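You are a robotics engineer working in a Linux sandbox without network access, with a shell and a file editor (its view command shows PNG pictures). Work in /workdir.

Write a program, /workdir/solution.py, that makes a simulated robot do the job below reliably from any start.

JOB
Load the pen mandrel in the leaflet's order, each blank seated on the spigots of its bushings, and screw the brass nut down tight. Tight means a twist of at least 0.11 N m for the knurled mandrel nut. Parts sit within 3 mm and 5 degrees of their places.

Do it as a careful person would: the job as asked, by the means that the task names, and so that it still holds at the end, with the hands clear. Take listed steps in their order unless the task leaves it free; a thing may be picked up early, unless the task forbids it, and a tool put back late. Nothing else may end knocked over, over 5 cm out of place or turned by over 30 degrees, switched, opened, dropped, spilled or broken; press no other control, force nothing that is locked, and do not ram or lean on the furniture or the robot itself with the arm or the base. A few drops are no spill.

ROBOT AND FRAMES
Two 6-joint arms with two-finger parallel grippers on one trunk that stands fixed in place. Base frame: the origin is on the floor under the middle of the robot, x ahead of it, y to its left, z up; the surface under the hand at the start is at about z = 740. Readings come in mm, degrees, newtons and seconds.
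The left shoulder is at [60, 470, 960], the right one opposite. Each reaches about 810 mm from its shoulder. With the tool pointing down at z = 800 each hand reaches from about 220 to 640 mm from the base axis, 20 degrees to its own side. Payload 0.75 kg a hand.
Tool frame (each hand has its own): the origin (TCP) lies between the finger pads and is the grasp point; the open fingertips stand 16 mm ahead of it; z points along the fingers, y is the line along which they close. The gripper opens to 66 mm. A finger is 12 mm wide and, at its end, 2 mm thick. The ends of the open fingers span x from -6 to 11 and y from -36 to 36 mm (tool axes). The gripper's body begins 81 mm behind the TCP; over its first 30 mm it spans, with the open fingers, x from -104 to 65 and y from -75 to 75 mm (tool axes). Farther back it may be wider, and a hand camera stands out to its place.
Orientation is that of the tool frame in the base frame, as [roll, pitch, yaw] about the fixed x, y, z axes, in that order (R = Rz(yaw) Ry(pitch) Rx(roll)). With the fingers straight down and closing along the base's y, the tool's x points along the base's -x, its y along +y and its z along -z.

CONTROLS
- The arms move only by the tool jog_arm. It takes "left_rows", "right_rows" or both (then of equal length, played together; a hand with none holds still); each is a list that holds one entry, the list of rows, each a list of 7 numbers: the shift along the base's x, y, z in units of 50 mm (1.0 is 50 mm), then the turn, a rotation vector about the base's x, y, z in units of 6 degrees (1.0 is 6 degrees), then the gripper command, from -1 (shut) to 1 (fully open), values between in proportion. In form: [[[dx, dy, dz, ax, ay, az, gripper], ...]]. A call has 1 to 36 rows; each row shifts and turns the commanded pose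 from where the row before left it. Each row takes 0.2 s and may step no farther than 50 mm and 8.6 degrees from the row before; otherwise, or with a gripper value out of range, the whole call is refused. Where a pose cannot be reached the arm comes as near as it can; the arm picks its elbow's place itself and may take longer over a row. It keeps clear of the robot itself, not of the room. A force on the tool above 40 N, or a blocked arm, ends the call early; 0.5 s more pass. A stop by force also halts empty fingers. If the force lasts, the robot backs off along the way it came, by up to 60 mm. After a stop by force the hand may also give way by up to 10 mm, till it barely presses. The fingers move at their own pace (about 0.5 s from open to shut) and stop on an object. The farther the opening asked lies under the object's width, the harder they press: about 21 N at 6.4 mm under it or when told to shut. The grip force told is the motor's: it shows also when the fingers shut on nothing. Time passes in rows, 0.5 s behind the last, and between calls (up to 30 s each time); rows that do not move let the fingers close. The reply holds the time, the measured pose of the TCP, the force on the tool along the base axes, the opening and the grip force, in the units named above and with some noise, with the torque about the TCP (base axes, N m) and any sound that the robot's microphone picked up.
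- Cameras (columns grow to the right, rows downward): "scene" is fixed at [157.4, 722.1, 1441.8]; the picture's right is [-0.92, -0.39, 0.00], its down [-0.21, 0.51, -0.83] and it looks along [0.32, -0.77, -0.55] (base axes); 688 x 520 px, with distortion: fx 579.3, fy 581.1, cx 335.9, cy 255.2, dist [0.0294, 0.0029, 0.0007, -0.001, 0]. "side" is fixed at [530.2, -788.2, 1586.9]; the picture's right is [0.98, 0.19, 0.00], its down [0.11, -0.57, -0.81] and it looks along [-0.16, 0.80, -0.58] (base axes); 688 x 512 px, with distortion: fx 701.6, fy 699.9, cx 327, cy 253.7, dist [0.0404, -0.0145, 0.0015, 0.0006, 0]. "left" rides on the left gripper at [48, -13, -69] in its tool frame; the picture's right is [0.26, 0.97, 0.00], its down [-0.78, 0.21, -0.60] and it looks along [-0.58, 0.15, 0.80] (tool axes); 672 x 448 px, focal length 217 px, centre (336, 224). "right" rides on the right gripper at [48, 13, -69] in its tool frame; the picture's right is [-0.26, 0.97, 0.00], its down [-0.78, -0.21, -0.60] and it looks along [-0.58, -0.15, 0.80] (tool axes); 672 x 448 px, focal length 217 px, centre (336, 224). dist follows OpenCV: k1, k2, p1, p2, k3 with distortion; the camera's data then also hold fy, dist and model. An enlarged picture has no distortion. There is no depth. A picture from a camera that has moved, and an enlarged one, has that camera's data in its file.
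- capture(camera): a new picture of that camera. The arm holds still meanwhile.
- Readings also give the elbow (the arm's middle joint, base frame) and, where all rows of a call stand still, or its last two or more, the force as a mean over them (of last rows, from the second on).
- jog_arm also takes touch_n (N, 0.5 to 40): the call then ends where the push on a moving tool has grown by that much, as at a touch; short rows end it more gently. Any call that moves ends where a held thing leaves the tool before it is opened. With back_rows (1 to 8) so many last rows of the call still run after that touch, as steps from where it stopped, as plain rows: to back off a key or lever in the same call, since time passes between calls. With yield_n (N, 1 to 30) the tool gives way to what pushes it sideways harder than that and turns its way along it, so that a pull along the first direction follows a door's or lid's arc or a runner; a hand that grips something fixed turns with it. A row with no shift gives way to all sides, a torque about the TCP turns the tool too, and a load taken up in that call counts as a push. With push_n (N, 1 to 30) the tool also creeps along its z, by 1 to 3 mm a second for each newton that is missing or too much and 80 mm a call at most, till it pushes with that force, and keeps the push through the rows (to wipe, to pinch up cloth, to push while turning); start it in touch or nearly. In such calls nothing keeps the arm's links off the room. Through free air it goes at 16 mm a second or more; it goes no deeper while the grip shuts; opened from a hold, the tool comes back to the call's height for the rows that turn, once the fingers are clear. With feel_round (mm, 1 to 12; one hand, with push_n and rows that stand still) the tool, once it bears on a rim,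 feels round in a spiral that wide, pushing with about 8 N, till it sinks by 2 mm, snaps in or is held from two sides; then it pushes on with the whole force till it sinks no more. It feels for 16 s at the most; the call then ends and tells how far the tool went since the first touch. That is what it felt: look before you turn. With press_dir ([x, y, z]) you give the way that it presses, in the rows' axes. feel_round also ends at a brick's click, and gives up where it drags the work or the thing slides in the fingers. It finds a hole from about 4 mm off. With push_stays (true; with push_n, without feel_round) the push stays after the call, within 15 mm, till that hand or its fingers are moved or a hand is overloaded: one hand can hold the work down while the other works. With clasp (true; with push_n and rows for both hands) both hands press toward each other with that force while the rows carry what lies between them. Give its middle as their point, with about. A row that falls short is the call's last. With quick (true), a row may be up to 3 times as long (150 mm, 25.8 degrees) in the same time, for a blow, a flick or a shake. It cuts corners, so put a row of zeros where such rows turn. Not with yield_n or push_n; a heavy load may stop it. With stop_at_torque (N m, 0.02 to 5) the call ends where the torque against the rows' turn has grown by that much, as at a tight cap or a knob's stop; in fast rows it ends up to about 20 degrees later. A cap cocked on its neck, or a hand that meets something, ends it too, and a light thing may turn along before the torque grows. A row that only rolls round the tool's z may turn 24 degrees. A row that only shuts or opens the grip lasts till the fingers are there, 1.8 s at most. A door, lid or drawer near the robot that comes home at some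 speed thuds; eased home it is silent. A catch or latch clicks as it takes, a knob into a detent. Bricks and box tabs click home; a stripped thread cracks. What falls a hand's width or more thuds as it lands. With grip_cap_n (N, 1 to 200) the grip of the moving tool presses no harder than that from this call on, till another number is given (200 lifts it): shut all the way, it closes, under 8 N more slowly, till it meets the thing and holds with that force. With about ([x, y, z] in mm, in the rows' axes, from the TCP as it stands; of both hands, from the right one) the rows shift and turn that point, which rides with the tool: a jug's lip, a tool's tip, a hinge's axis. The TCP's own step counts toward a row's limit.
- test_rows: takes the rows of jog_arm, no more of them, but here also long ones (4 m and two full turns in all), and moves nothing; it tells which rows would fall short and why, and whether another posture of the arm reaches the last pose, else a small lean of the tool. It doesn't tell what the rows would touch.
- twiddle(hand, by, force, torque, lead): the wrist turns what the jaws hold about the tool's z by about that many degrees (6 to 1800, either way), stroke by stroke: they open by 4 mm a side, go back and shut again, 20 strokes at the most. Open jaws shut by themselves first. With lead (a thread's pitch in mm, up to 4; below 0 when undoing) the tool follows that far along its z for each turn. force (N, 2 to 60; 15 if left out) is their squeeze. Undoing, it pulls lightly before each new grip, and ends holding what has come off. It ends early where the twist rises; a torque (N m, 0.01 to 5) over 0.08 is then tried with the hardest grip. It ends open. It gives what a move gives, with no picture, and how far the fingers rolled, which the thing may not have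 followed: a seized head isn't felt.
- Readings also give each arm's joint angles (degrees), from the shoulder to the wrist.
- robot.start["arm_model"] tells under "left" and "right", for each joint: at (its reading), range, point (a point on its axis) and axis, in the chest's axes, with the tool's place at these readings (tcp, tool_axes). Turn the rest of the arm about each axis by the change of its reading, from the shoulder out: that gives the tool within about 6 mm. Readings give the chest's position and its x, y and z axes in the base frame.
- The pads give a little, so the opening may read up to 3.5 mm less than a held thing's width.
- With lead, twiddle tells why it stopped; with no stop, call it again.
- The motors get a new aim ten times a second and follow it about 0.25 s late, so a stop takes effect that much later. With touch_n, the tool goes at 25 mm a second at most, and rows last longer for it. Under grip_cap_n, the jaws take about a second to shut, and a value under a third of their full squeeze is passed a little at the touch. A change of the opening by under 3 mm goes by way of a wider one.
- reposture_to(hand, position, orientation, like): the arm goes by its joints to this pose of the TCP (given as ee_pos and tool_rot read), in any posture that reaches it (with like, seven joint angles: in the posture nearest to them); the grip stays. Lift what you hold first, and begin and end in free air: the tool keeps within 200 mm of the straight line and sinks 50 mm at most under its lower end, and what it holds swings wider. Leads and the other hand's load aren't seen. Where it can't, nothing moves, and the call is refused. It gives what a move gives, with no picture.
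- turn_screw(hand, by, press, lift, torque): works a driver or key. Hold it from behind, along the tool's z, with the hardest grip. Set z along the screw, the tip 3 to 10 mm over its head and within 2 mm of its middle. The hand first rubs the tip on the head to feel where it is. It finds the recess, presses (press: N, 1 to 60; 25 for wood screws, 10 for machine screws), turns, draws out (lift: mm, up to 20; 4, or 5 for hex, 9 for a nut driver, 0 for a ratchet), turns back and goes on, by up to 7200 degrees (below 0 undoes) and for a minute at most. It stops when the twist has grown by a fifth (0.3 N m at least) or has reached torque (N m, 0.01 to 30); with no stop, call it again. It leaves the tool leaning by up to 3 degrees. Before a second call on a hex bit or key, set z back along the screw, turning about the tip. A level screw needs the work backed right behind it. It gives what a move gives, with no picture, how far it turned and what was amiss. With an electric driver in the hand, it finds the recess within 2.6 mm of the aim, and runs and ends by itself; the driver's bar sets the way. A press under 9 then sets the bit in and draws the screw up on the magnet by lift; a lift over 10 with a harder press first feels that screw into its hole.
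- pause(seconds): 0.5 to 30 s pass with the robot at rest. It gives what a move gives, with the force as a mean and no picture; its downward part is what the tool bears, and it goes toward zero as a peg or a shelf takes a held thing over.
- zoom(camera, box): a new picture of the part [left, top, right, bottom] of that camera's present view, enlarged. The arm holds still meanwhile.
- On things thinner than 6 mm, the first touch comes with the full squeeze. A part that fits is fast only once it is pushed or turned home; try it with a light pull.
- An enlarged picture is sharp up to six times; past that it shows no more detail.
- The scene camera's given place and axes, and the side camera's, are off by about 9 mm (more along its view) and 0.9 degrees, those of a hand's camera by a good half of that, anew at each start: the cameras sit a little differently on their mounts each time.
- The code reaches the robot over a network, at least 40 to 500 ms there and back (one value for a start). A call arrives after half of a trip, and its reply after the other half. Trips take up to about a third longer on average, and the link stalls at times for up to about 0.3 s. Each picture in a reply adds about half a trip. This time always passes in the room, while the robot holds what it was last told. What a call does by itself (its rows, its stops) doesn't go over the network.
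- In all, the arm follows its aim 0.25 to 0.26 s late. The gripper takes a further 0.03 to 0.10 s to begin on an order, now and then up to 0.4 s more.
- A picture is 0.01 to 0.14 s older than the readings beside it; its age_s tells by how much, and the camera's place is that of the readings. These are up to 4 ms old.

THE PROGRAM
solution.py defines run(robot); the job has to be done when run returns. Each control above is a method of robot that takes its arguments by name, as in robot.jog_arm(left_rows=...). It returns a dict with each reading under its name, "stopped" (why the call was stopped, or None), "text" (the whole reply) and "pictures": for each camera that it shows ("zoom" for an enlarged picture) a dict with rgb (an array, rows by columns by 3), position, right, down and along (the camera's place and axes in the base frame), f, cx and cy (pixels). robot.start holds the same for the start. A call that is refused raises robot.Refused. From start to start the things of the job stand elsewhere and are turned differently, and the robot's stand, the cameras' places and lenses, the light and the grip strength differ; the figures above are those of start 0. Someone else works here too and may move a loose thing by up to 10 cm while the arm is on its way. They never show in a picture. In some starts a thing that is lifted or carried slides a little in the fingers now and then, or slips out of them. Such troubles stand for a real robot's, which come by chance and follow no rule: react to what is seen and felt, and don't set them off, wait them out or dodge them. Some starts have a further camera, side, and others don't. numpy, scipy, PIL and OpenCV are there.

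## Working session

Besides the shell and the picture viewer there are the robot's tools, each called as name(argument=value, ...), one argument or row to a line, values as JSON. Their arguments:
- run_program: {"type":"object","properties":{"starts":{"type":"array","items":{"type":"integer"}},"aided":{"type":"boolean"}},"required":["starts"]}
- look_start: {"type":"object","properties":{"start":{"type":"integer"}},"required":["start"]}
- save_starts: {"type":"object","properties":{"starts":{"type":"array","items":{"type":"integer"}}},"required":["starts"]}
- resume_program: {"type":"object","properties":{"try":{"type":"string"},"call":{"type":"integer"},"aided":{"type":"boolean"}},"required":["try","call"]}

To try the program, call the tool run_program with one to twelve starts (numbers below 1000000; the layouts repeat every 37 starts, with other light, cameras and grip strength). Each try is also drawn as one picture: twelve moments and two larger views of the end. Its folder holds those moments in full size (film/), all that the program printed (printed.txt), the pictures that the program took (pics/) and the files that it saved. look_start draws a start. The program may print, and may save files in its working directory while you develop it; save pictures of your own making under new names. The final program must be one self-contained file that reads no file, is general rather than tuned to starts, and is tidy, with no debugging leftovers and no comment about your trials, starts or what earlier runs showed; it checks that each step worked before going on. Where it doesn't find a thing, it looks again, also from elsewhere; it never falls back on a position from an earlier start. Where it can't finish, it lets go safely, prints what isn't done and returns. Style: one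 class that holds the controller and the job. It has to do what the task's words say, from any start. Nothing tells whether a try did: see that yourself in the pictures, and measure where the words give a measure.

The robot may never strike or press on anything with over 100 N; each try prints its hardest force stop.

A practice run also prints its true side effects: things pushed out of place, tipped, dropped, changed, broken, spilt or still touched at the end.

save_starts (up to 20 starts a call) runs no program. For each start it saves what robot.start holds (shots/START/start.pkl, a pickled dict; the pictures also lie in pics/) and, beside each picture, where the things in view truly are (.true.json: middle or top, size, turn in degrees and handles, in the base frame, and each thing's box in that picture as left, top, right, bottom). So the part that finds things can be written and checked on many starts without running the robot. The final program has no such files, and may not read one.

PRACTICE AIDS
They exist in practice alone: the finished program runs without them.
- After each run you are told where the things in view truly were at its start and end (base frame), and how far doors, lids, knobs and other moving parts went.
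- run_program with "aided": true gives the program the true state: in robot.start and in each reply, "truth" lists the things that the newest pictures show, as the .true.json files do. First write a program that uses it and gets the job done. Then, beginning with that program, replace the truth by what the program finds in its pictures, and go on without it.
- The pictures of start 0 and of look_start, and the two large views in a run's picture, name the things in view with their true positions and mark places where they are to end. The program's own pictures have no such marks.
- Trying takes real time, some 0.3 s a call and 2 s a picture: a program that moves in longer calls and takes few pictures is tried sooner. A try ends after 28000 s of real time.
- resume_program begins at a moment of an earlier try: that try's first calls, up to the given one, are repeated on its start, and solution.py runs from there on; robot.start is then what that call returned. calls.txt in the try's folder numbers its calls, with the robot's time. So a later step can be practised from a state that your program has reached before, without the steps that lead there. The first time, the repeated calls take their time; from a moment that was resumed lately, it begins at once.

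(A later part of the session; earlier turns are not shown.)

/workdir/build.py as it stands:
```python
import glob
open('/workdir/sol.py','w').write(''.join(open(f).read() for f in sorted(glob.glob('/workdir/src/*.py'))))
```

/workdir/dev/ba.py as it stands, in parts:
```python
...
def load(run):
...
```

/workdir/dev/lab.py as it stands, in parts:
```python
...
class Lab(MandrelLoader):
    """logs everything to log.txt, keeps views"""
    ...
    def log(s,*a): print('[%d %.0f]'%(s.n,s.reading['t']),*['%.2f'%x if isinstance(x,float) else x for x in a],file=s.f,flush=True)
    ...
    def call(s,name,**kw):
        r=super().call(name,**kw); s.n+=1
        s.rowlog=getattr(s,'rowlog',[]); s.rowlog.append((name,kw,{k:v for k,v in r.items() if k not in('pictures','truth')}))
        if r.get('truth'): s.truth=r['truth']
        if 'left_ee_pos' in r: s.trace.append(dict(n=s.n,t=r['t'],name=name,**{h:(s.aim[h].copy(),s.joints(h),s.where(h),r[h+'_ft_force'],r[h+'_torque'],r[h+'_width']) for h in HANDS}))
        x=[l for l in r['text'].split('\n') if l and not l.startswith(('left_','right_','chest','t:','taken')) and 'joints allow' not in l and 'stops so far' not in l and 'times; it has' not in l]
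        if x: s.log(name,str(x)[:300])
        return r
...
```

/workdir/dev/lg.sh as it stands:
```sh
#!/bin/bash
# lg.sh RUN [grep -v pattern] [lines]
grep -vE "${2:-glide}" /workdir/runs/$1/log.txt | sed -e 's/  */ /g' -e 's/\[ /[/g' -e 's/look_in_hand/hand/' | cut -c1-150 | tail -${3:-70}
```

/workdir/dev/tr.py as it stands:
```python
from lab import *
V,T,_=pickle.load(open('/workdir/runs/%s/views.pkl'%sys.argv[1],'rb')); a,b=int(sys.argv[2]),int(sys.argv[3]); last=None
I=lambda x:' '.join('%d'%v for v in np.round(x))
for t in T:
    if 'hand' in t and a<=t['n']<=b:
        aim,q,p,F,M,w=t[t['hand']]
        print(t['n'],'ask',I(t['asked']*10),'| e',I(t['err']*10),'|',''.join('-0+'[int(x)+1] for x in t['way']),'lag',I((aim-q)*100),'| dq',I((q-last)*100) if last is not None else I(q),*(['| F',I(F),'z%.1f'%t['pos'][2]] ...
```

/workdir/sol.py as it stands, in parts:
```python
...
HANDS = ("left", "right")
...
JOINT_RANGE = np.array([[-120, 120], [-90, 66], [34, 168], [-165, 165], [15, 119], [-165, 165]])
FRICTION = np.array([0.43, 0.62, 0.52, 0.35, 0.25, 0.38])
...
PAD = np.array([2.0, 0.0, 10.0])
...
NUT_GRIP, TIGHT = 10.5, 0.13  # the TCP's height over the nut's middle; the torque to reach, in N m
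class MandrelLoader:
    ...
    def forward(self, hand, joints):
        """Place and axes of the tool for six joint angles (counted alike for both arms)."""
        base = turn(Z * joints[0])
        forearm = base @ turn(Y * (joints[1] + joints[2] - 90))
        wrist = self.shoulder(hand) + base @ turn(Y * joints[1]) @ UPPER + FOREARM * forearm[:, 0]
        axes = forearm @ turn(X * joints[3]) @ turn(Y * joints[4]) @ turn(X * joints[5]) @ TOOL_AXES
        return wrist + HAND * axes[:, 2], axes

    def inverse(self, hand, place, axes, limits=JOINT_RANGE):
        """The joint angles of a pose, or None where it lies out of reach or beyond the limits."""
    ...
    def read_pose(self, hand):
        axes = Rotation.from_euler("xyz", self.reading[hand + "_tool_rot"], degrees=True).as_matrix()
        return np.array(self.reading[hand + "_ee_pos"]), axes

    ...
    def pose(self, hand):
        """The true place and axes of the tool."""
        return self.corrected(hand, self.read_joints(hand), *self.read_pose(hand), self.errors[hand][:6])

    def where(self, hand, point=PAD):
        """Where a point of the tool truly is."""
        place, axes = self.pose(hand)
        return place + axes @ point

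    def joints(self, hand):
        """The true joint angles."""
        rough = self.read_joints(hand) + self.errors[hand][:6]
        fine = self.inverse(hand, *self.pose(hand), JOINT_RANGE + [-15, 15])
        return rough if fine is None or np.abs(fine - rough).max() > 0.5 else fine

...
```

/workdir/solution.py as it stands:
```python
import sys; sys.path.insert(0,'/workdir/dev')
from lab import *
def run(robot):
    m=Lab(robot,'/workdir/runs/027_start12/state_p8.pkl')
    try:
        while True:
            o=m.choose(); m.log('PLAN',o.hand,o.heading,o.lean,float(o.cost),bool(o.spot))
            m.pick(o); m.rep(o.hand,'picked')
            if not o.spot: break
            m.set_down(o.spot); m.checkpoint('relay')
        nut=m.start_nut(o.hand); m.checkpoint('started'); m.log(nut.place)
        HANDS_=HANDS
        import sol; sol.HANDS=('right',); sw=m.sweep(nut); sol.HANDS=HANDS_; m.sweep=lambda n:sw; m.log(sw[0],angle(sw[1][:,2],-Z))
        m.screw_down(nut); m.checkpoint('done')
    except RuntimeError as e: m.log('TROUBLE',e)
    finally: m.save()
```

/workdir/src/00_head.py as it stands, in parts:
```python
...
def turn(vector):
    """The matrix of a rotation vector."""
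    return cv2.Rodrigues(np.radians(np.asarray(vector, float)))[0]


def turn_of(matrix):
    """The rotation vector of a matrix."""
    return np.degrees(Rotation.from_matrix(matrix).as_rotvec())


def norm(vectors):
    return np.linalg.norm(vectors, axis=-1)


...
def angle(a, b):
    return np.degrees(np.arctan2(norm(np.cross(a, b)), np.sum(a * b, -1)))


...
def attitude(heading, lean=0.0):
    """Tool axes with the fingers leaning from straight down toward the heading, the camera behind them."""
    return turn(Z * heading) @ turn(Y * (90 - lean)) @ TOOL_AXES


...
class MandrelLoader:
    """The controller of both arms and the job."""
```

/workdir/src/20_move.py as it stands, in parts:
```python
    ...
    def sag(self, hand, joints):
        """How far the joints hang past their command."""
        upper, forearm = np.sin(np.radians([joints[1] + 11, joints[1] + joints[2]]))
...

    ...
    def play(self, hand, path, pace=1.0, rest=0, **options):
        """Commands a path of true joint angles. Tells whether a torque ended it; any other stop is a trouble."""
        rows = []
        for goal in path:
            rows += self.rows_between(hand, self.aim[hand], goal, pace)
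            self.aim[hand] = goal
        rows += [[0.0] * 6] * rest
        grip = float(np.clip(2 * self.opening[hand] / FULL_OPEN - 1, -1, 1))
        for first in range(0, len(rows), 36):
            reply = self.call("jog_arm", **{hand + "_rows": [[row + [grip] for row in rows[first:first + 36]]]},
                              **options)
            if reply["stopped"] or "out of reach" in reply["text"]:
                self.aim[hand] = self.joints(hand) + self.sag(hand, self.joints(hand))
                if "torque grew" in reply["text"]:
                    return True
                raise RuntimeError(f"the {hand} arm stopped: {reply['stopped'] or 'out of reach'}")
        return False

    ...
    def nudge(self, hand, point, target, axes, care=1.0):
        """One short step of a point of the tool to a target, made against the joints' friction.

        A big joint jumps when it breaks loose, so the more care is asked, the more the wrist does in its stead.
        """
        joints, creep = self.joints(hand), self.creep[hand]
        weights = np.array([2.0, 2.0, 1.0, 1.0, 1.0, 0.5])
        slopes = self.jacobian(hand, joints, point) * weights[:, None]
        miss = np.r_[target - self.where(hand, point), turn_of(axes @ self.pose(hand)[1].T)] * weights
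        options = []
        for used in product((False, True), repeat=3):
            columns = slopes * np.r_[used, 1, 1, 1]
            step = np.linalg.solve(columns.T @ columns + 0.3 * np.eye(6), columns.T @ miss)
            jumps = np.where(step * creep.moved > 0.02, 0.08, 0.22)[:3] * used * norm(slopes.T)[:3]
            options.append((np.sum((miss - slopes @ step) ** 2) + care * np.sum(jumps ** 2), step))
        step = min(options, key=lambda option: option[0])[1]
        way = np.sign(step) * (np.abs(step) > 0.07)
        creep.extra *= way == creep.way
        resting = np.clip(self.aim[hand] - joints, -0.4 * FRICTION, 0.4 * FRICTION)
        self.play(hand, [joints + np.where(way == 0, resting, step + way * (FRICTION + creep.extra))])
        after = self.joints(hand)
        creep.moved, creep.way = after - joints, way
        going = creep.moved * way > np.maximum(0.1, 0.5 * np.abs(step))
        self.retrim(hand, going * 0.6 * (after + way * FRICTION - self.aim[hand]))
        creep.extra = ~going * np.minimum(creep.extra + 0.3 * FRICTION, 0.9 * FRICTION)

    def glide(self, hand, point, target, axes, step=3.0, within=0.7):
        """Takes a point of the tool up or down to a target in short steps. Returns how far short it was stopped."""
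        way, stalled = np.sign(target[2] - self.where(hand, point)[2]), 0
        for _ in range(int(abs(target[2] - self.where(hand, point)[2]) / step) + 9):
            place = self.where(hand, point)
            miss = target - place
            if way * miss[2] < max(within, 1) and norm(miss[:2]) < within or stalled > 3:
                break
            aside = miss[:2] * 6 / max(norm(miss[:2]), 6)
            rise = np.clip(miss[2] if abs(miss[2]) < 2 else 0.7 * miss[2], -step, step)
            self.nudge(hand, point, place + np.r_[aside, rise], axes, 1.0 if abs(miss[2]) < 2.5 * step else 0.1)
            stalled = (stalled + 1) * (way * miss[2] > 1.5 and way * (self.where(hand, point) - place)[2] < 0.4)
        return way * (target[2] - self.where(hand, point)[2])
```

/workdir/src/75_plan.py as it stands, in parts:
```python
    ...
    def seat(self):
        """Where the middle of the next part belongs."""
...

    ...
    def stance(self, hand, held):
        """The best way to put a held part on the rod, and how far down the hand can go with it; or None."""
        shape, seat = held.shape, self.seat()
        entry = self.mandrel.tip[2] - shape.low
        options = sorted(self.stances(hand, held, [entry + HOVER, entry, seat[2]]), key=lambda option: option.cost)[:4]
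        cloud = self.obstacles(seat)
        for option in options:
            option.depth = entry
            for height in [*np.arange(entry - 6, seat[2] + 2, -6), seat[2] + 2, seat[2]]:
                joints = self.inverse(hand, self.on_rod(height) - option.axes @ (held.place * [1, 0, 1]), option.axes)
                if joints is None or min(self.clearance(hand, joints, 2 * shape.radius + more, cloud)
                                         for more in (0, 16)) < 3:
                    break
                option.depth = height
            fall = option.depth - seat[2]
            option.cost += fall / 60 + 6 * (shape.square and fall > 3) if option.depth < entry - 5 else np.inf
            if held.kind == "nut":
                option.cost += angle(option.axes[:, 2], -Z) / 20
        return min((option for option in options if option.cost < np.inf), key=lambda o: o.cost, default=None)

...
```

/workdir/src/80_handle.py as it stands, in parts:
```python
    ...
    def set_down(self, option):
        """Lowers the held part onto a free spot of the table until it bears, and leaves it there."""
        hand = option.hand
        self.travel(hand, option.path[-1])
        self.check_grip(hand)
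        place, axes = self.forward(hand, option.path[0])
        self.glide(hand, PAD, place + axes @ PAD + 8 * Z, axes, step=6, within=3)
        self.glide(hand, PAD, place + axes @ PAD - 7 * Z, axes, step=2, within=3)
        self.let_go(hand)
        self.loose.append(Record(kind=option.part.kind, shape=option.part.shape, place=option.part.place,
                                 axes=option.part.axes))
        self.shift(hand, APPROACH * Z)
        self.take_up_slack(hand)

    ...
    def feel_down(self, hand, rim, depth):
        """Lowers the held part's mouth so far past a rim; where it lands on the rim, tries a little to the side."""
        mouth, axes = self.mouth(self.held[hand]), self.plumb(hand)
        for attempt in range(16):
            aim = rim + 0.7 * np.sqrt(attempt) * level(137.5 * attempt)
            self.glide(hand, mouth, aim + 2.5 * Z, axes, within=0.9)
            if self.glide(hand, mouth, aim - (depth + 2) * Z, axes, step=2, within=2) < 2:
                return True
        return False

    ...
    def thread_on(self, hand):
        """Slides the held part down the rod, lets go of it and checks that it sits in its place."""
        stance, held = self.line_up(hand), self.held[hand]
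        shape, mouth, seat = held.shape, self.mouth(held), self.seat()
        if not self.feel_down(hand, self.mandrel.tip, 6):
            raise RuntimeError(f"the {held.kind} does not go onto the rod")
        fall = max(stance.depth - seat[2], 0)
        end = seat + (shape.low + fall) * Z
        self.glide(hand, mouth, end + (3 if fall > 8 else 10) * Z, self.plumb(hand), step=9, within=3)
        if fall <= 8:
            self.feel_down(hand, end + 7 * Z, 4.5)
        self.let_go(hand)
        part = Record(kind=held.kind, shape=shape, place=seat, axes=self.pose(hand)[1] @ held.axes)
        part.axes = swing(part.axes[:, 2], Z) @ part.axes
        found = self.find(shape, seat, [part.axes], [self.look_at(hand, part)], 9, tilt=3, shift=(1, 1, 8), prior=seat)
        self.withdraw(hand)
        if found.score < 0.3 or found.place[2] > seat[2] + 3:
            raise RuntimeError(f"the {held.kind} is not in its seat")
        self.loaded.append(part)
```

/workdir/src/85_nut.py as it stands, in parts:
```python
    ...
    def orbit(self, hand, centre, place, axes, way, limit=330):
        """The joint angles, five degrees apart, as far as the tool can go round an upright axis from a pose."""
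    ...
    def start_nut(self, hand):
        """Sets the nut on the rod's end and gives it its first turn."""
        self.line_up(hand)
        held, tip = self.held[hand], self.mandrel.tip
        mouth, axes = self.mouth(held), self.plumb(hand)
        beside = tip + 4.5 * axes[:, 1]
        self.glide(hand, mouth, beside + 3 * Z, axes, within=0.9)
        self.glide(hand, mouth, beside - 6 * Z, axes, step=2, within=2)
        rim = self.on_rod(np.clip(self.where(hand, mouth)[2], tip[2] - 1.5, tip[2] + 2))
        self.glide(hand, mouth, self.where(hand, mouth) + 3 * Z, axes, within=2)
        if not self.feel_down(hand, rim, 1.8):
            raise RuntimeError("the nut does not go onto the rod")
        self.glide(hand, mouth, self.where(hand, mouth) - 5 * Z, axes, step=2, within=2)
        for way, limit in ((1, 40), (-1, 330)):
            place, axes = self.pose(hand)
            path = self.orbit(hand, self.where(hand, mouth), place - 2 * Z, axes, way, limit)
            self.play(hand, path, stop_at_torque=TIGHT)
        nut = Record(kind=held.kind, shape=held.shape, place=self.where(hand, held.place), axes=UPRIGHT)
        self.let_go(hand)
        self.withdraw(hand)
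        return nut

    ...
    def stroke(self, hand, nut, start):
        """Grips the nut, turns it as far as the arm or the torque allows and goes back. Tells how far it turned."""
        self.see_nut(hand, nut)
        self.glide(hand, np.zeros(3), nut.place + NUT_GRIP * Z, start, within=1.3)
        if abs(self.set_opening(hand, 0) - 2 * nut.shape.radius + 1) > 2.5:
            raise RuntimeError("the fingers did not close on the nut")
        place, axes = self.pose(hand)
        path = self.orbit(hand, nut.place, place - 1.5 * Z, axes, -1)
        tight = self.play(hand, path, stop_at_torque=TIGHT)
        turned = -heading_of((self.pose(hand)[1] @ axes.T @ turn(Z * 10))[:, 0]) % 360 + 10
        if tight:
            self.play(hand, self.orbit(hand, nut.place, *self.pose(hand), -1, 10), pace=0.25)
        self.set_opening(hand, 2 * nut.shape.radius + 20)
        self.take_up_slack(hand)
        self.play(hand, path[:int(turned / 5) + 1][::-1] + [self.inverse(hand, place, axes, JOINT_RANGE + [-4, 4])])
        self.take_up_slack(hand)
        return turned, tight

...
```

```bash
cd /workdir; python3 - <<'E'
p='src/20_move.py'; s=open(p).read()
s=s.replace("self.aim[hand] = self.joints(hand) + self.sag(hand, self.joints(hand))","self.aim[hand], self.trim[hand] = self.joints(hand), np.zeros(6)")
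s=s.replace("np.minimum(creep.extra + 0.3 * FRICTION, 0.9 * FRICTION)","np.minimum(creep.extra + 0.3 * FRICTION, 2 * FRICTION)")
s=s.replace("def glide(self, hand, point, target, axes, step=3.0, within=0.7):","def glide(self, hand, point, target, axes, step=3.0, within=0.7, patience=7):")
s=s.replace("/ step) + 9):","/ step) + 5 + patience):").replace("or stalled > 3:","or stalled >= patience:")
s=s.replace('''    def glide(''','''    def land(self, hand, point, target, axes):
        """Lowers a point of the tool gently until it is near a target or bears. Returns how far short it is."""
        return self.glide(hand, point, target, axes, step=2, within=2, patience=4)

    def glide(''')
open(p,'w').write(s)
p='src/80_handle.py'; s=open(p).read()
s=s.replace("self.glide(hand, PAD, place + axes @ PAD - 7 * Z, axes, step=2, within=3)","self.land(hand, PAD, place + axes @ PAD - 7 * Z, axes)")
s=s.replace("self.glide(hand, mouth, aim - (depth + 2) * Z, axes, step=2, within=2) < 2","self.land(hand, mouth, aim - (depth + 2) * Z, axes) < 2")
s=s.replace("self.glide(hand, mouth, aim + 2.5 * Z, axes, within=0.9)","self.glide(hand, mouth, aim + 2.5 * Z, axes, within=0.9, patience=5)")
s=s.replace('''        end = seat + (shape.low + fall) * Z
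''','''        end = np.r_[(seat if shape.square else self.where(hand, mouth))[:2], seat[2] + shape.low + fall]
''')
open(p,'w').write(s)
p='src/85_nut.py'; s=open(p).read()
s=s.replace("self.glide(hand, mouth, beside - 6 * Z, axes, step=2, within=2)","self.land(hand, mouth, beside - 6 * Z, axes)")
i=s.index("        self.glide(hand, mouth, self.where(hand, mouth) - 5 * Z"); j=s.index("        nut = Record(")
s=s[:i]+'''        self.land(hand, mouth, self.where(hand, mouth) - 5 * Z, axes)
        place, axes = self.pose(hand)
        self.play(hand, self.orbit(hand, self.where(hand, mouth), place - 2 * Z, axes, -1), stop_at_torque=TIGHT)
'''+s[j:]
s=s.replace('''        self.glide(hand, np.zeros(3), nut.place + NUT_GRIP * Z, start, within=1.3)
''','''        if abs(self.glide(hand, np.zeros(3), nut.place + NUT_GRIP * Z, start, step=4, within=1.3)) > 4:
            raise RuntimeError("the fingers do not get round the nut")
''')
open(p,'w').write(s)
p='src/75_plan.py'; s=open(p).read()
s=s.replace("option.cost += angle(option.axes[:, 2], -Z) / 20","""first_turn = self.orbit(hand, seat, *self.forward(hand, option.path[1]), -1, 90)
                option.cost += angle(option.axes[:, 2], -Z) / 20 + (90 - 5 * len(first_turn)) / 30""")
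open(p,'w').write(s)
E
python3 build.py; sed -i "s/o=m.choose();/import sol; sol.RELAY_COST=9; o=m.choose();/" solution.py
```

```text
(no output)
```

resume_program(
  try="027_start12",
  call=682,
)

```text
start 12: the program ran to its end; ended at 913 s after 160 calls; force stops 0; side effects: none; picture: runs/032_start12/film.png
truly, at the start (base frame, mm): black spacer middle [237.0, 337.0, 747.0], turned 49.0 degrees; end bushing middle [440.0, 340.0, 749.0], turned 84.0 degrees; purple pen blank middle [420.0, 39.0, 766.0], turned -43.0 degrees; middle bushing middle [344.0, 54.0, 752.0], turned -23.0 degrees; yellow pen blank middle [328.0, 208.0, 762.0], turned 137.0 degrees; end bushing middle [407.0, -30.0, 767.0], turned -90.0 degrees; black spacer middle [346.0, -78.0, 747.0], turned -5.0 degrees; nylon washer middle [311.0, -30.0, 768.0], turned -90.0 degrees; knurled mandrel nut middle [403.0, -112.0, 748.0], turned -109.0 degrees; maple peg middle [273.0, -203.0, 784.0], turned -90.0 degrees; maple peg middle [328.0, -203.0, 784.0], turned -90.0 degrees; maple peg middle [383.0, -203.0, 784.0], turned -90.0 degrees; right peg board middle [383.0, -30.0, 760.0], turned -90.0 degrees; left peg board middle [383.0, 270.0, 760.0], turned -90.0 degrees; maple peg middle [273.0, -257.0, 784.0], turned -90.0 degrees; maple peg middle [328.0, -257.0, 784.0], turned -90.0 degrees
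truly, at the end (base frame, mm): black spacer middle [398.0, 120.0, 777.0], turned 76.0 degrees; end bushing middle [398.0, 120.0, 793.0], turned 63.0 degrees; purple pen blank middle [398.0, 120.0, 821.0], turned -91.0 degrees; middle bushing middle [398.0, 120.0, 852.0], turned -76.0 degrees; yellow pen blank middle [398.0, 120.0, 880.0], turned -1.0 degrees; end bushing middle [398.0, 120.0, 904.0], turned -90.0 degrees; black spacer middle [398.0, 120.0, 920.0], turned 44.0 degrees; nylon washer middle [398.0, 120.0, 929.0], turned -129.0 degrees; knurled mandrel nut middle [398.0, 120.0, 945.0], turned -8.0 degrees; right peg board middle [384.0, -27.0, 760.0], turned -89.0 degrees; left peg board middle [383.0, 270.0, 760.0], turned -90.0 degrees; leaflet middle [660.0, 169.0, 873.0], turned -89.0 degrees; maple peg middle [383.0, -203.0, 784.0], turned -90.0 degrees; maple peg middle [328.0, -203.0, 784.0], turned -90.0 degrees; amber pressure plate middle [263.0, 540.0, 745.0], turned -90.0 degrees; star knob middle [383.0, 485.0, 753.0], turned -90.0 degrees
```

```bash
cd /workdir; dev/lg.sh 032_start12 'glide|see_nut' 500 | sed -e 's/stroke right//' -e 's/jog_arm.*torque grew.*/TQ/' | cut -c1-110 | awk 'NR<16||NR%4==0||/TQ|True|TROU/' | head -50
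```

```text
[685 729] PLAN left 330 35 2.85 False
[687 734] fit refit 1 sc 0.76 sz-0.0 d [-0.9 -0.3 -0.6] tilt0.1 tool [41.1 1.3 55.2]
[692 738] fit refit 2 sc 0.75 sz0.1 d [-0. 0. -0.1] tilt0.3 tool [13.7 -1.7 29.5]
[728 772] picked p [400.3 -115.3 779.7] z [5.6 -2.3 -8. ] F [4.8, -14.6, -6.2] M [-0.05, -0.02, -0.02] w 22.80
[730 776] fit hand 1 sc 0.57 sz-0.1 d [1. 0.7 0.5] tilt1.6 tool [1.4 0.9 13. ]
[731 776] fit line_up 1 sc 0.60 sz0.3 d [-0.4 -0.1 1. ] tilt0.0 tool [27.1 0.9 46.6]
[739 782] fit line_up 2 sc 0.63 sz0.3 d [-0. -0. -0.3] tilt0.0 tool [13.9 0.7 30.9]
[740 782] fit hand 1 sc 0.66 sz0.1 d [-0.9 0.1 0.3] tilt0.6 tool [2. 0.8 12.1]
[767 807] feel True 6 err [-0.1 -0.1 -2.1] stall 0 F [-2.7, 1.9, 2.1] sight [-0.9 0.1 0.5]
[774 816] checkpoint started
[774 816] [397.8 118.1 946.7]
[774 816] right 40.00
[790 843]  40.17 False nut [396.9 119.3 947.2] trim [0. -1. 1.3 -0.4 -0.3 0.7] back [-1.6 1. 19.3]
[799 855]  39.65 False nut [396.9 119.3 946.9] trim [0. -1. 1.2 -0.5 -0.5 0.8] back [-2.8 -0.9 11.5]
[805 864]  39.67 False nut [397. 119.9 948.4] trim [0. -1. 1.2 -0.4 -0.3 0.6] back [-3. 0.6 8.2]
[811 873]  35.00 False nut [396.8 119.4 947.4] trim [0. -1. 1.2 -0.5 -0.3 0.7] back [-0.8 1.7 12.6]
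[842 912] TROUBLE the fingers do not get round the nut
```

```bash
cd /workdir/dev; grep -E "glide|stroke" ../runs/032_start12/log.txt | sed -e 's/  */ /g' | cut -c1-70 | sed -n '1,4p;18,30p'; python3 tr.py 032_start12 693 727 | cut -c1-120 | head -36; python3 tr.py 032_start12 832 842 | cut -c1-120
```

```text
[691 738] glide 4 err [-0.5 2.4 2.1] tilt1.2
[710 755] glide 18 err [-1.7 -0.1 -0.1] tilt5.7
[727 770] glide 16 err [ -0.8 0.6 -20.6] tilt1.2
[738 782] glide 7 err [-1.1 0.4 -0.2] tilt1.1
[811 873] stroke right 35.00 False nut [396.8 119.4 947.4] trim [ 0. -
[819 880] glide 7 err [-0.1 -0.6 -0.7] tilt2.1
[823 887] stroke right 34.88 False nut [396.8 119.5 946.5] trim [ 0. -
[825 889] glide 1 err [-0.2 -0. -0.2] tilt3.1
[829 896] stroke right 29.71 False nut [396.9 119.2 946.4] trim [ 0. -
[836 902] glide 6 err [-0. 0.6 1. ] tilt1.8
[840 911] stroke right 34.81 False nut [396.7 119.6 946.4] trim [-0.1 
[842 912] glide 1 err [0.6 1.1 4.1] tilt2.3
693 ask 5 -23 -30 | e -20 9 -23 | 0+0+-- lag -12 82 -101 52 33 -64 | dq -65 62 50 29 41 -51
694 ask 20 -9 -30 | e -17 58 -64 | 0+-++- lag -9 67 -161 -7 0 -7 | dq -3 85 -9 80 69 -93
695 ask 17 -57 -30 | e -26 38 -30 | 0+-0-- lag -10 115 -215 34 13 -59 | dq 1 70 -16 -20 -102 -11
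696 ask 27 -38 6 | e -26 9 -5 | 0+-+0- lag 12 72 -99 40 -66 -79 | dq -22 68 -128 29 56 -5
697 ask 26 -9 5 | e -28 9 -5 | 0+-++- lag 31 84 -90 50 -4 -73 | dq -18 32 -68 43 86 -75
698 ask 28 -9 5 | e -29 8 -3 | 0+-++- lag 34 76 -66 80 -28 -94 | dq -17 40 -88 21 102 -36
699 ask 29 -8 3 | e -21 -22 -8 | 0+0+-- lag 34 47 -15 46 16 -55 | dq -17 30 -6 132 -95 -128
700 ask 21 22 8 | e -21 -18 -6 | 000++- lag 34 25 -25 41 59 -49 | dq -16 0 10 87 18 -115
701 ask 21 18 6 | e -21 -9 -3 | 000++- lag 28 28 -26 70 40 -72 | dq -11 -3 6 55 34 -83
702 ask 21 9 3 | e -19 -7 -3 | 000++- lag 36 9 -5 23 11 5 | dq -19 16 -16 97 32 -145
703 ask 19 7 3 | e -18 -3 -1 | 000++- lag 24 9 -7 69 22 -95 | dq -7 0 2 41 19 -21
704 ask 18 3 1 | e -16 -2 -2 | 000+0- lag 26 0 2 53 -6 -86 | dq -9 9 -9 49 16 -53
705 ask 16 2 2 | e -19 -1 -2 | 0+--+- lag 35 64 -59 -50 7 -12 | dq -18 49 -105 5 121 -81
706 ask 19 1 2 | e -16 -6 0 | 000+0- lag 22 8 13 87 -9 -118 | dq -5 17 -33 15 19 15
707 ask 16 6 0 | e -15 -9 0 | 000++- lag 37 -6 18 -3 28 -33 | dq -20 14 -5 104 11 -98
708 ask 15 9 0 | e -14 -1 1 | 000++- lag 35 -8 5 -13 20 17 | dq -18 2 13 97 26 -147
709 ask 14 1 -1 | e -14 -2 1 | 000+0- lag 23 -25 40 74 -24 -102 | dq -6 17 -35 6 34 -1
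710 ask 14 2 -1 | e -17 -1 -1 | 0+--+- lag 20 72 -61 13 20 -76 | dq -3 44 -108 -71 107 -14
712 ask 0 0 50 | e -2 4 -49 | 00--++ lag 19 -22 -41 -50 43 34 | dq -15 70 -157 -70 112 39
713 ask 2 -4 50 | e -8 24 -42 | 00--++ lag 10 -38 -68 9 -3 -36 | dq 7 16 -90 -118 154 134
714 ask 8 -24 50 | e -6 8 -12 | 00--++ lag 10 -19 -72 -17 17 3 | dq 0 -6 -65 -47 47 55
715 ask 6 -8 50 | e -5 16 -54 | 0-00+0 lag 14 -122 8 -24 -7 11 | dq -4 17 -29 10 46 5
716 ask 5 -16 50 | e 0 -4 -42 | 0-00-- lag 8 -111 -12 -14 48 -7 | dq 6 -11 20 0 -80 -42
717 ask 0 4 50 | e -4 36 -98 | 0-++0+ lag 12 -164 -4 -44 38 65 | dq -4 -17 131 93 -33 -10
718 ask 4 -36 50 | e -10 1 -45 | 0-00-- lag 14 -153 8 13 18 -14 | dq -2 -3 13 -10 -109 -51
719 ask 10 -1 50 | e -9 19 -54 | 0-0++0 lag 15 -179 5 44 12 1 | dq -1 -1 3 11 49 -16
720 ask 9 -19 50 | e -2 7 -40 | 0-0+-0 lag 11 -197 23 50 -23 -44 | dq 3 3 -18 3 -20 45
721 ask 2 -7 50 | e -9 -15 4 | 00--++ lag 13 -38 1 30 1 -17 | dq -2 13 -157 -133 135 74
722 ask 9 15 50 | e 4 18 -54 | 0-0++0 lag 11 -112 -20 4 25 2 | dq 2 3 -1 46 81 13
723 ask -4 -18 50 | e -10 21 -62 | 0-0-00 lag 11 -127 -26 -18 2 11 | dq 0 -1 6 -57 8 -9
724 ask 10 -21 50 | e -2 37 -79 | 0-++-0 lag 12 -164 40 -11 -54 26 | dq -2 11 50 87 -33 -15
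725 ask 2 -37 50 | e -13 13 -54 | 0-+0-- lag 11 -149 27 44 -5 -22 | dq 1 -16 42 -30 -101 -40
726 ask 13 -13 50 | e -12 12 -65 | 0-++-0 lag 12 -185 39 46 -1 12 | dq -1 1 37 36 -52 -27
727 ask 12 -12 50 | e -8 6 -21 | 0-0+00 lag 12 -185 59 83 -48 -68 | dq 0 -9 -38 -17 38 80
832 ask -16 4 22 | e -7 -15 7 | 00-++- lag -14 -19 -26 47 -65 -42 | dq 57 46 47 13 50 -21
833 ask 7 15 3 | e -8 12 18 | 000+-- lag -16 -14 -33 -17 16 27 | dq 2 -5 12 70 -95 -98
834 ask 8 -12 -18 | e -1 -21 -57 | 00+-0+ lag -15 -20 -14 8 -4 9 | dq 0 6 86 -91 -4 57
835 ask 1 21 40 | e 6 -1 -23 | 000+-- lag -13 -21 23 53 -33 -79 | dq -2 2 -2 44 -72 17
836 ask -6 1 28 | e 0 6 22 | 00-++- lag -17 -19 -20 41 8 -64 | dq 3 -2 -87 4 82 -15
842 ask 44 -8 20 | e 6 11 50 | 00---+ lag -19 1 39 -14 -80 52 | dq 25 -11 -31 -134 1 39
```

```bash
cd /workdir; cat > solution.py <<'E'
import sys; sys.path.insert(0,'/workdir/dev')
from lab import *
def run(robot):
    m=Lab(robot); h='left'; np.set_printoptions(precision=2)
    def go(p,R,**o):
        nonlocal cp,cR
        n=int(max(norm(p-cp)/30,norm(turn_of(R@cR.T))/7))+1
        r=m.call('jog_arm',left_rows=[[[*((p-cp)/50/n),*(turn_of(R@cR.T)/6/n),1.]]*n+[[0]*6+[1.]]*2],**o); cp,cR=p,R
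        if r['stopped']: cp,cR=m.read_pose(h)
        m.log('lag',m.joints(h)-m.inverse(h,cp,cR),'d',m.read_pose(h)[0]-cp)
    cp,cR=m.read_pose(h)[0]+7*Z,attitude(0)
    A,B=np.array([450,250,1020.]),np.array([400,300,1060.]); R=attitude(-20,20)
    for p in (A,B,A,B): go(p,R)
    go(A,R,touch_n=.5)
    m.call('pause',seconds=3); m.log('after pause',m.read_pose(h)[0]-cp)
    go(cp,cR)
    for p in (B,A,B,A): go(p,R)
    go(A,attitude(60,10)); go(A,attitude(-100,10),stop_at_torque=.02); go(B,R); go(A,R)
E
```

```text
(no output)
```

run_program(
  starts=[12],
)

```text
start 12: the program ran to its end; ended at 38 s after 15 calls; force stops 0; side effects: none; picture: runs/033_start12/film.png
truly, at the start (base frame, mm): black spacer middle [237.0, 337.0, 747.0], turned 49.0 degrees; end bushing middle [440.0, 340.0, 749.0], turned 84.0 degrees; purple pen blank middle [420.0, 39.0, 766.0], turned -43.0 degrees; middle bushing middle [344.0, 54.0, 752.0], turned -23.0 degrees; yellow pen blank middle [328.0, 208.0, 762.0], turned 137.0 degrees; end bushing middle [407.0, -30.0, 767.0], turned -90.0 degrees; black spacer middle [346.0, -78.0, 747.0], turned -5.0 degrees; nylon washer middle [311.0, -30.0, 768.0], turned -90.0 degrees; knurled mandrel nut middle [403.0, -112.0, 748.0], turned -109.0 degrees; maple peg middle [273.0, -203.0, 784.0], turned -90.0 degrees; maple peg middle [328.0, -203.0, 784.0], turned -90.0 degrees; maple peg middle [383.0, -203.0, 784.0], turned -90.0 degrees; right peg board middle [383.0, -30.0, 760.0], turned -90.0 degrees; left peg board middle [383.0, 270.0, 760.0], turned -90.0 degrees; maple peg middle [273.0, -257.0, 784.0], turned -90.0 degrees; maple peg middle [328.0, -257.0, 784.0], turned -90.0 degrees
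truly, at the end (base frame, mm): black spacer middle [237.0, 337.0, 747.0], turned 49.0 degrees; end bushing middle [440.0, 340.0, 749.0], turned 84.0 degrees; purple pen blank middle [420.0, 39.0, 766.0], turned -43.0 degrees; middle bushing middle [344.0, 54.0, 752.0], turned -23.0 degrees; yellow pen blank middle [328.0, 208.0, 762.0], turned 137.0 degrees; end bushing middle [407.0, -30.0, 767.0], turned -90.0 degrees; black spacer middle [346.0, -78.0, 747.0], turned -5.0 degrees; nylon washer middle [311.0, -30.0, 768.0], turned -90.0 degrees; knurled mandrel nut middle [403.0, -112.0, 748.0], turned -109.0 degrees; left peg board middle [383.0, 270.0, 760.0], turned -90.0 degrees; leaflet middle [660.0, 169.0, 873.0], turned -89.0 degrees; maple peg middle [273.0, -203.0, 784.0], turned -90.0 degrees; maple peg middle [328.0, -203.0, 784.0], turned -90.0 degrees; star knob middle [463.0, 485.0, 753.0], turned -90.0 degrees; maple peg middle [383.0, -203.0, 784.0], turned -90.0 degrees; star knob middle [383.0, 485.0, 753.0], turned -90.0 degrees
```

```bash
cd /workdir; dev/lg.sh 033_start12
```

```text
[1 2] lag [0.13 0.4 0.49 -0.01 -0.28 0.26] d [-0.1 1.2 -5.9]
[2 4] lag [-0.07 1.05 0.85 0.05 -0.68 0.2 ] d [0.6 -0.7 -11.6]
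[3 6] lag [0.7 -0.25 2.37 -0.13 -0.73 0.78] d [-4.3 8.3 -12.2]
[4 7] lag [0.06 0.76 1.03 0.02 -0.68 0.34] d [-0.1 0.5 -10.8]
[5 9] jog_arm ["stopped in row 1 (left hand): the force on the tool changed by as much as was asked; the commanded pose now lies on the row's line, as
[5 9] lag [0. 0. 0. 0. 0. 0.] d [0. 0. 0.]
[6 12] after pause [-0.1 0.2 -0.1]
[7 14] lag [0.02 -0.05 0.07 -0. -0.02 0.02] d [-0.2 0.2 -0.1]
[8 15] lag [0.08 0.82 -0.03 -0.04 0.53 0.16] d [0. 0.5 -5.8]
[9 16] lag [0.46 0.02 0.24 -0.24 0.51 0.25] d [-0.9 3.9 -2.3]
[10 18] lag [-0.39 1.2 -1.17 0.08 0.59 -0.49] d [2.8 -4.1 -1.2]
[11 20] lag [-0.08 -0.16 -0.08 -0.08 0.95 -0.21] d [-2.9 0.9 0.7]
[12 23] lag [-0.5 0.62 -0.72 0.72 1.23 0.09] d [-1.4 -0.8 -0.6]
[13 33] lag [0.01 0.9 -1.28 -0.72 1.52 -0.58] d [-0.7 -2.4 0.1]
[14 36] lag [0.23 1.07 -1.26 0.14 0.82 -0.1 ] d [4.2 0.1 0. ]
[15 38] lag [0.42 -0.21 0.21 -0.01 0.61 0.22] d [-1. 4.5 -0.4]
```

```bash
cd /workdir/dev; grep stopped ../runs/033_start12/log.txt | cut -c100-330; cat > t21.py <<'E'
from lab import *
np.set_printoptions(precision=2,suppress=True)
st,R=pickle.load(open('/workdir/runs/%s/rows.pkl'%sys.argv[1],'rb')); h=sys.argv[2]
m=MandrelLoader.__new__(MandrelLoader); m.errors={h:np.zeros(12) for h in HANDS}; m.trim={h:np.zeros(6) for h in HANDS}
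cp=None; k=0
for name,kw,r in R:
    rows=kw.get(h+'_rows')
    if rows:
        m.reading=r
        if r['stopped']: cp,cR=m.read_pose(h); print('STOP',r['stopped'][:60]); k=0; continue
        if cp is None: continue
        for row in rows[0]: cp=cp+50*np.array(row[:3]); cR=turn(6*np.array(row[3:6]))@cR
        k+=1; q=m.joints(h); c=m.inverse(h,cp,cR,JOINT_RANGE+[-30,30])
        if k<5 or k%4==0: print(k,'lag',q-c,'sum %.2f'%(q-c)[[1,2,4]].sum(),'d',m.read_pose(h)[0]-cp,'sag',m.sag(h,q)[1:3],r[h+'_width'])
E
python3 t21.py 031_start12 right | cut -c1-150
```

```text
; the commanded pose now lies on the row's line, as far along as the tool got"]
STOP stopped in row 3 (right hand): the torque grew by the amount
1 lag [-0.06  0.05  0.94 -0.66  0.07  0.11] sum 1.06 d [ 1.1  -3.61 -6.77] sag [1.42 0.4 ] 22.2
2 lag [ 0.04  0.13  0.23 -1.19  0.2   0.22] sum 0.56 d [ 2.1  -2.21 -2.27] sag [1.42 0.4 ] 39.3
3 lag [ 0.07 -0.14  0.24 -1.42 -0.1   0.3 ] sum 0.00 d [ 2.57 -1.54  1.58] sag [1.42 0.4 ] 39.3
4 lag [-0.12 -0.03 -0.34  0.14  0.09 -0.21] sum -0.28 d [ 1.18 -0.09  2.83] sag [1.39 0.4 ] 43.5
8 lag [-0.11  0.04 -0.67  0.07 -0.08 -0.32] sum -0.72 d [1.87 0.84 4.78] sag [1.4 0.4] 43.5
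12 lag [-0.13  0.63 -1.07 -0.21  0.49  0.39] sum 0.06 d [ 2.41  0.33 -0.79] sag [1.41 0.4 ] 43.5
16 lag [-0.11  0.76 -1.58 -0.11  0.9   0.2 ] sum 0.08 d [1.91 0.98 0.66] sag [1.41 0.4 ] 43.5
20 lag [-0.12  0.69 -0.68  0.12  0.08  0.05] sum 0.09 d [ 1.91  0.95 -3.25] sag [1.41 0.4 ] 43.5
24 lag [-0.07  0.62  0.2   0.3  -0.4  -0.41] sum 0.43 d [ 0.59  0.27 -7.82] sag [1.41 0.4 ] 23.0
28 lag [ 0.05  0.15 -0.93  0.55  0.64 -0.11] sum -0.13 d [-1.5   2.    4.11] sag [1.4 0.4] 43.5
32 lag [ 0.01  0.3  -0.81  0.17  0.64 -0.74] sum 0.12 d [-0.46  0.95  1.32] sag [1.4 0.4] 43.5
```

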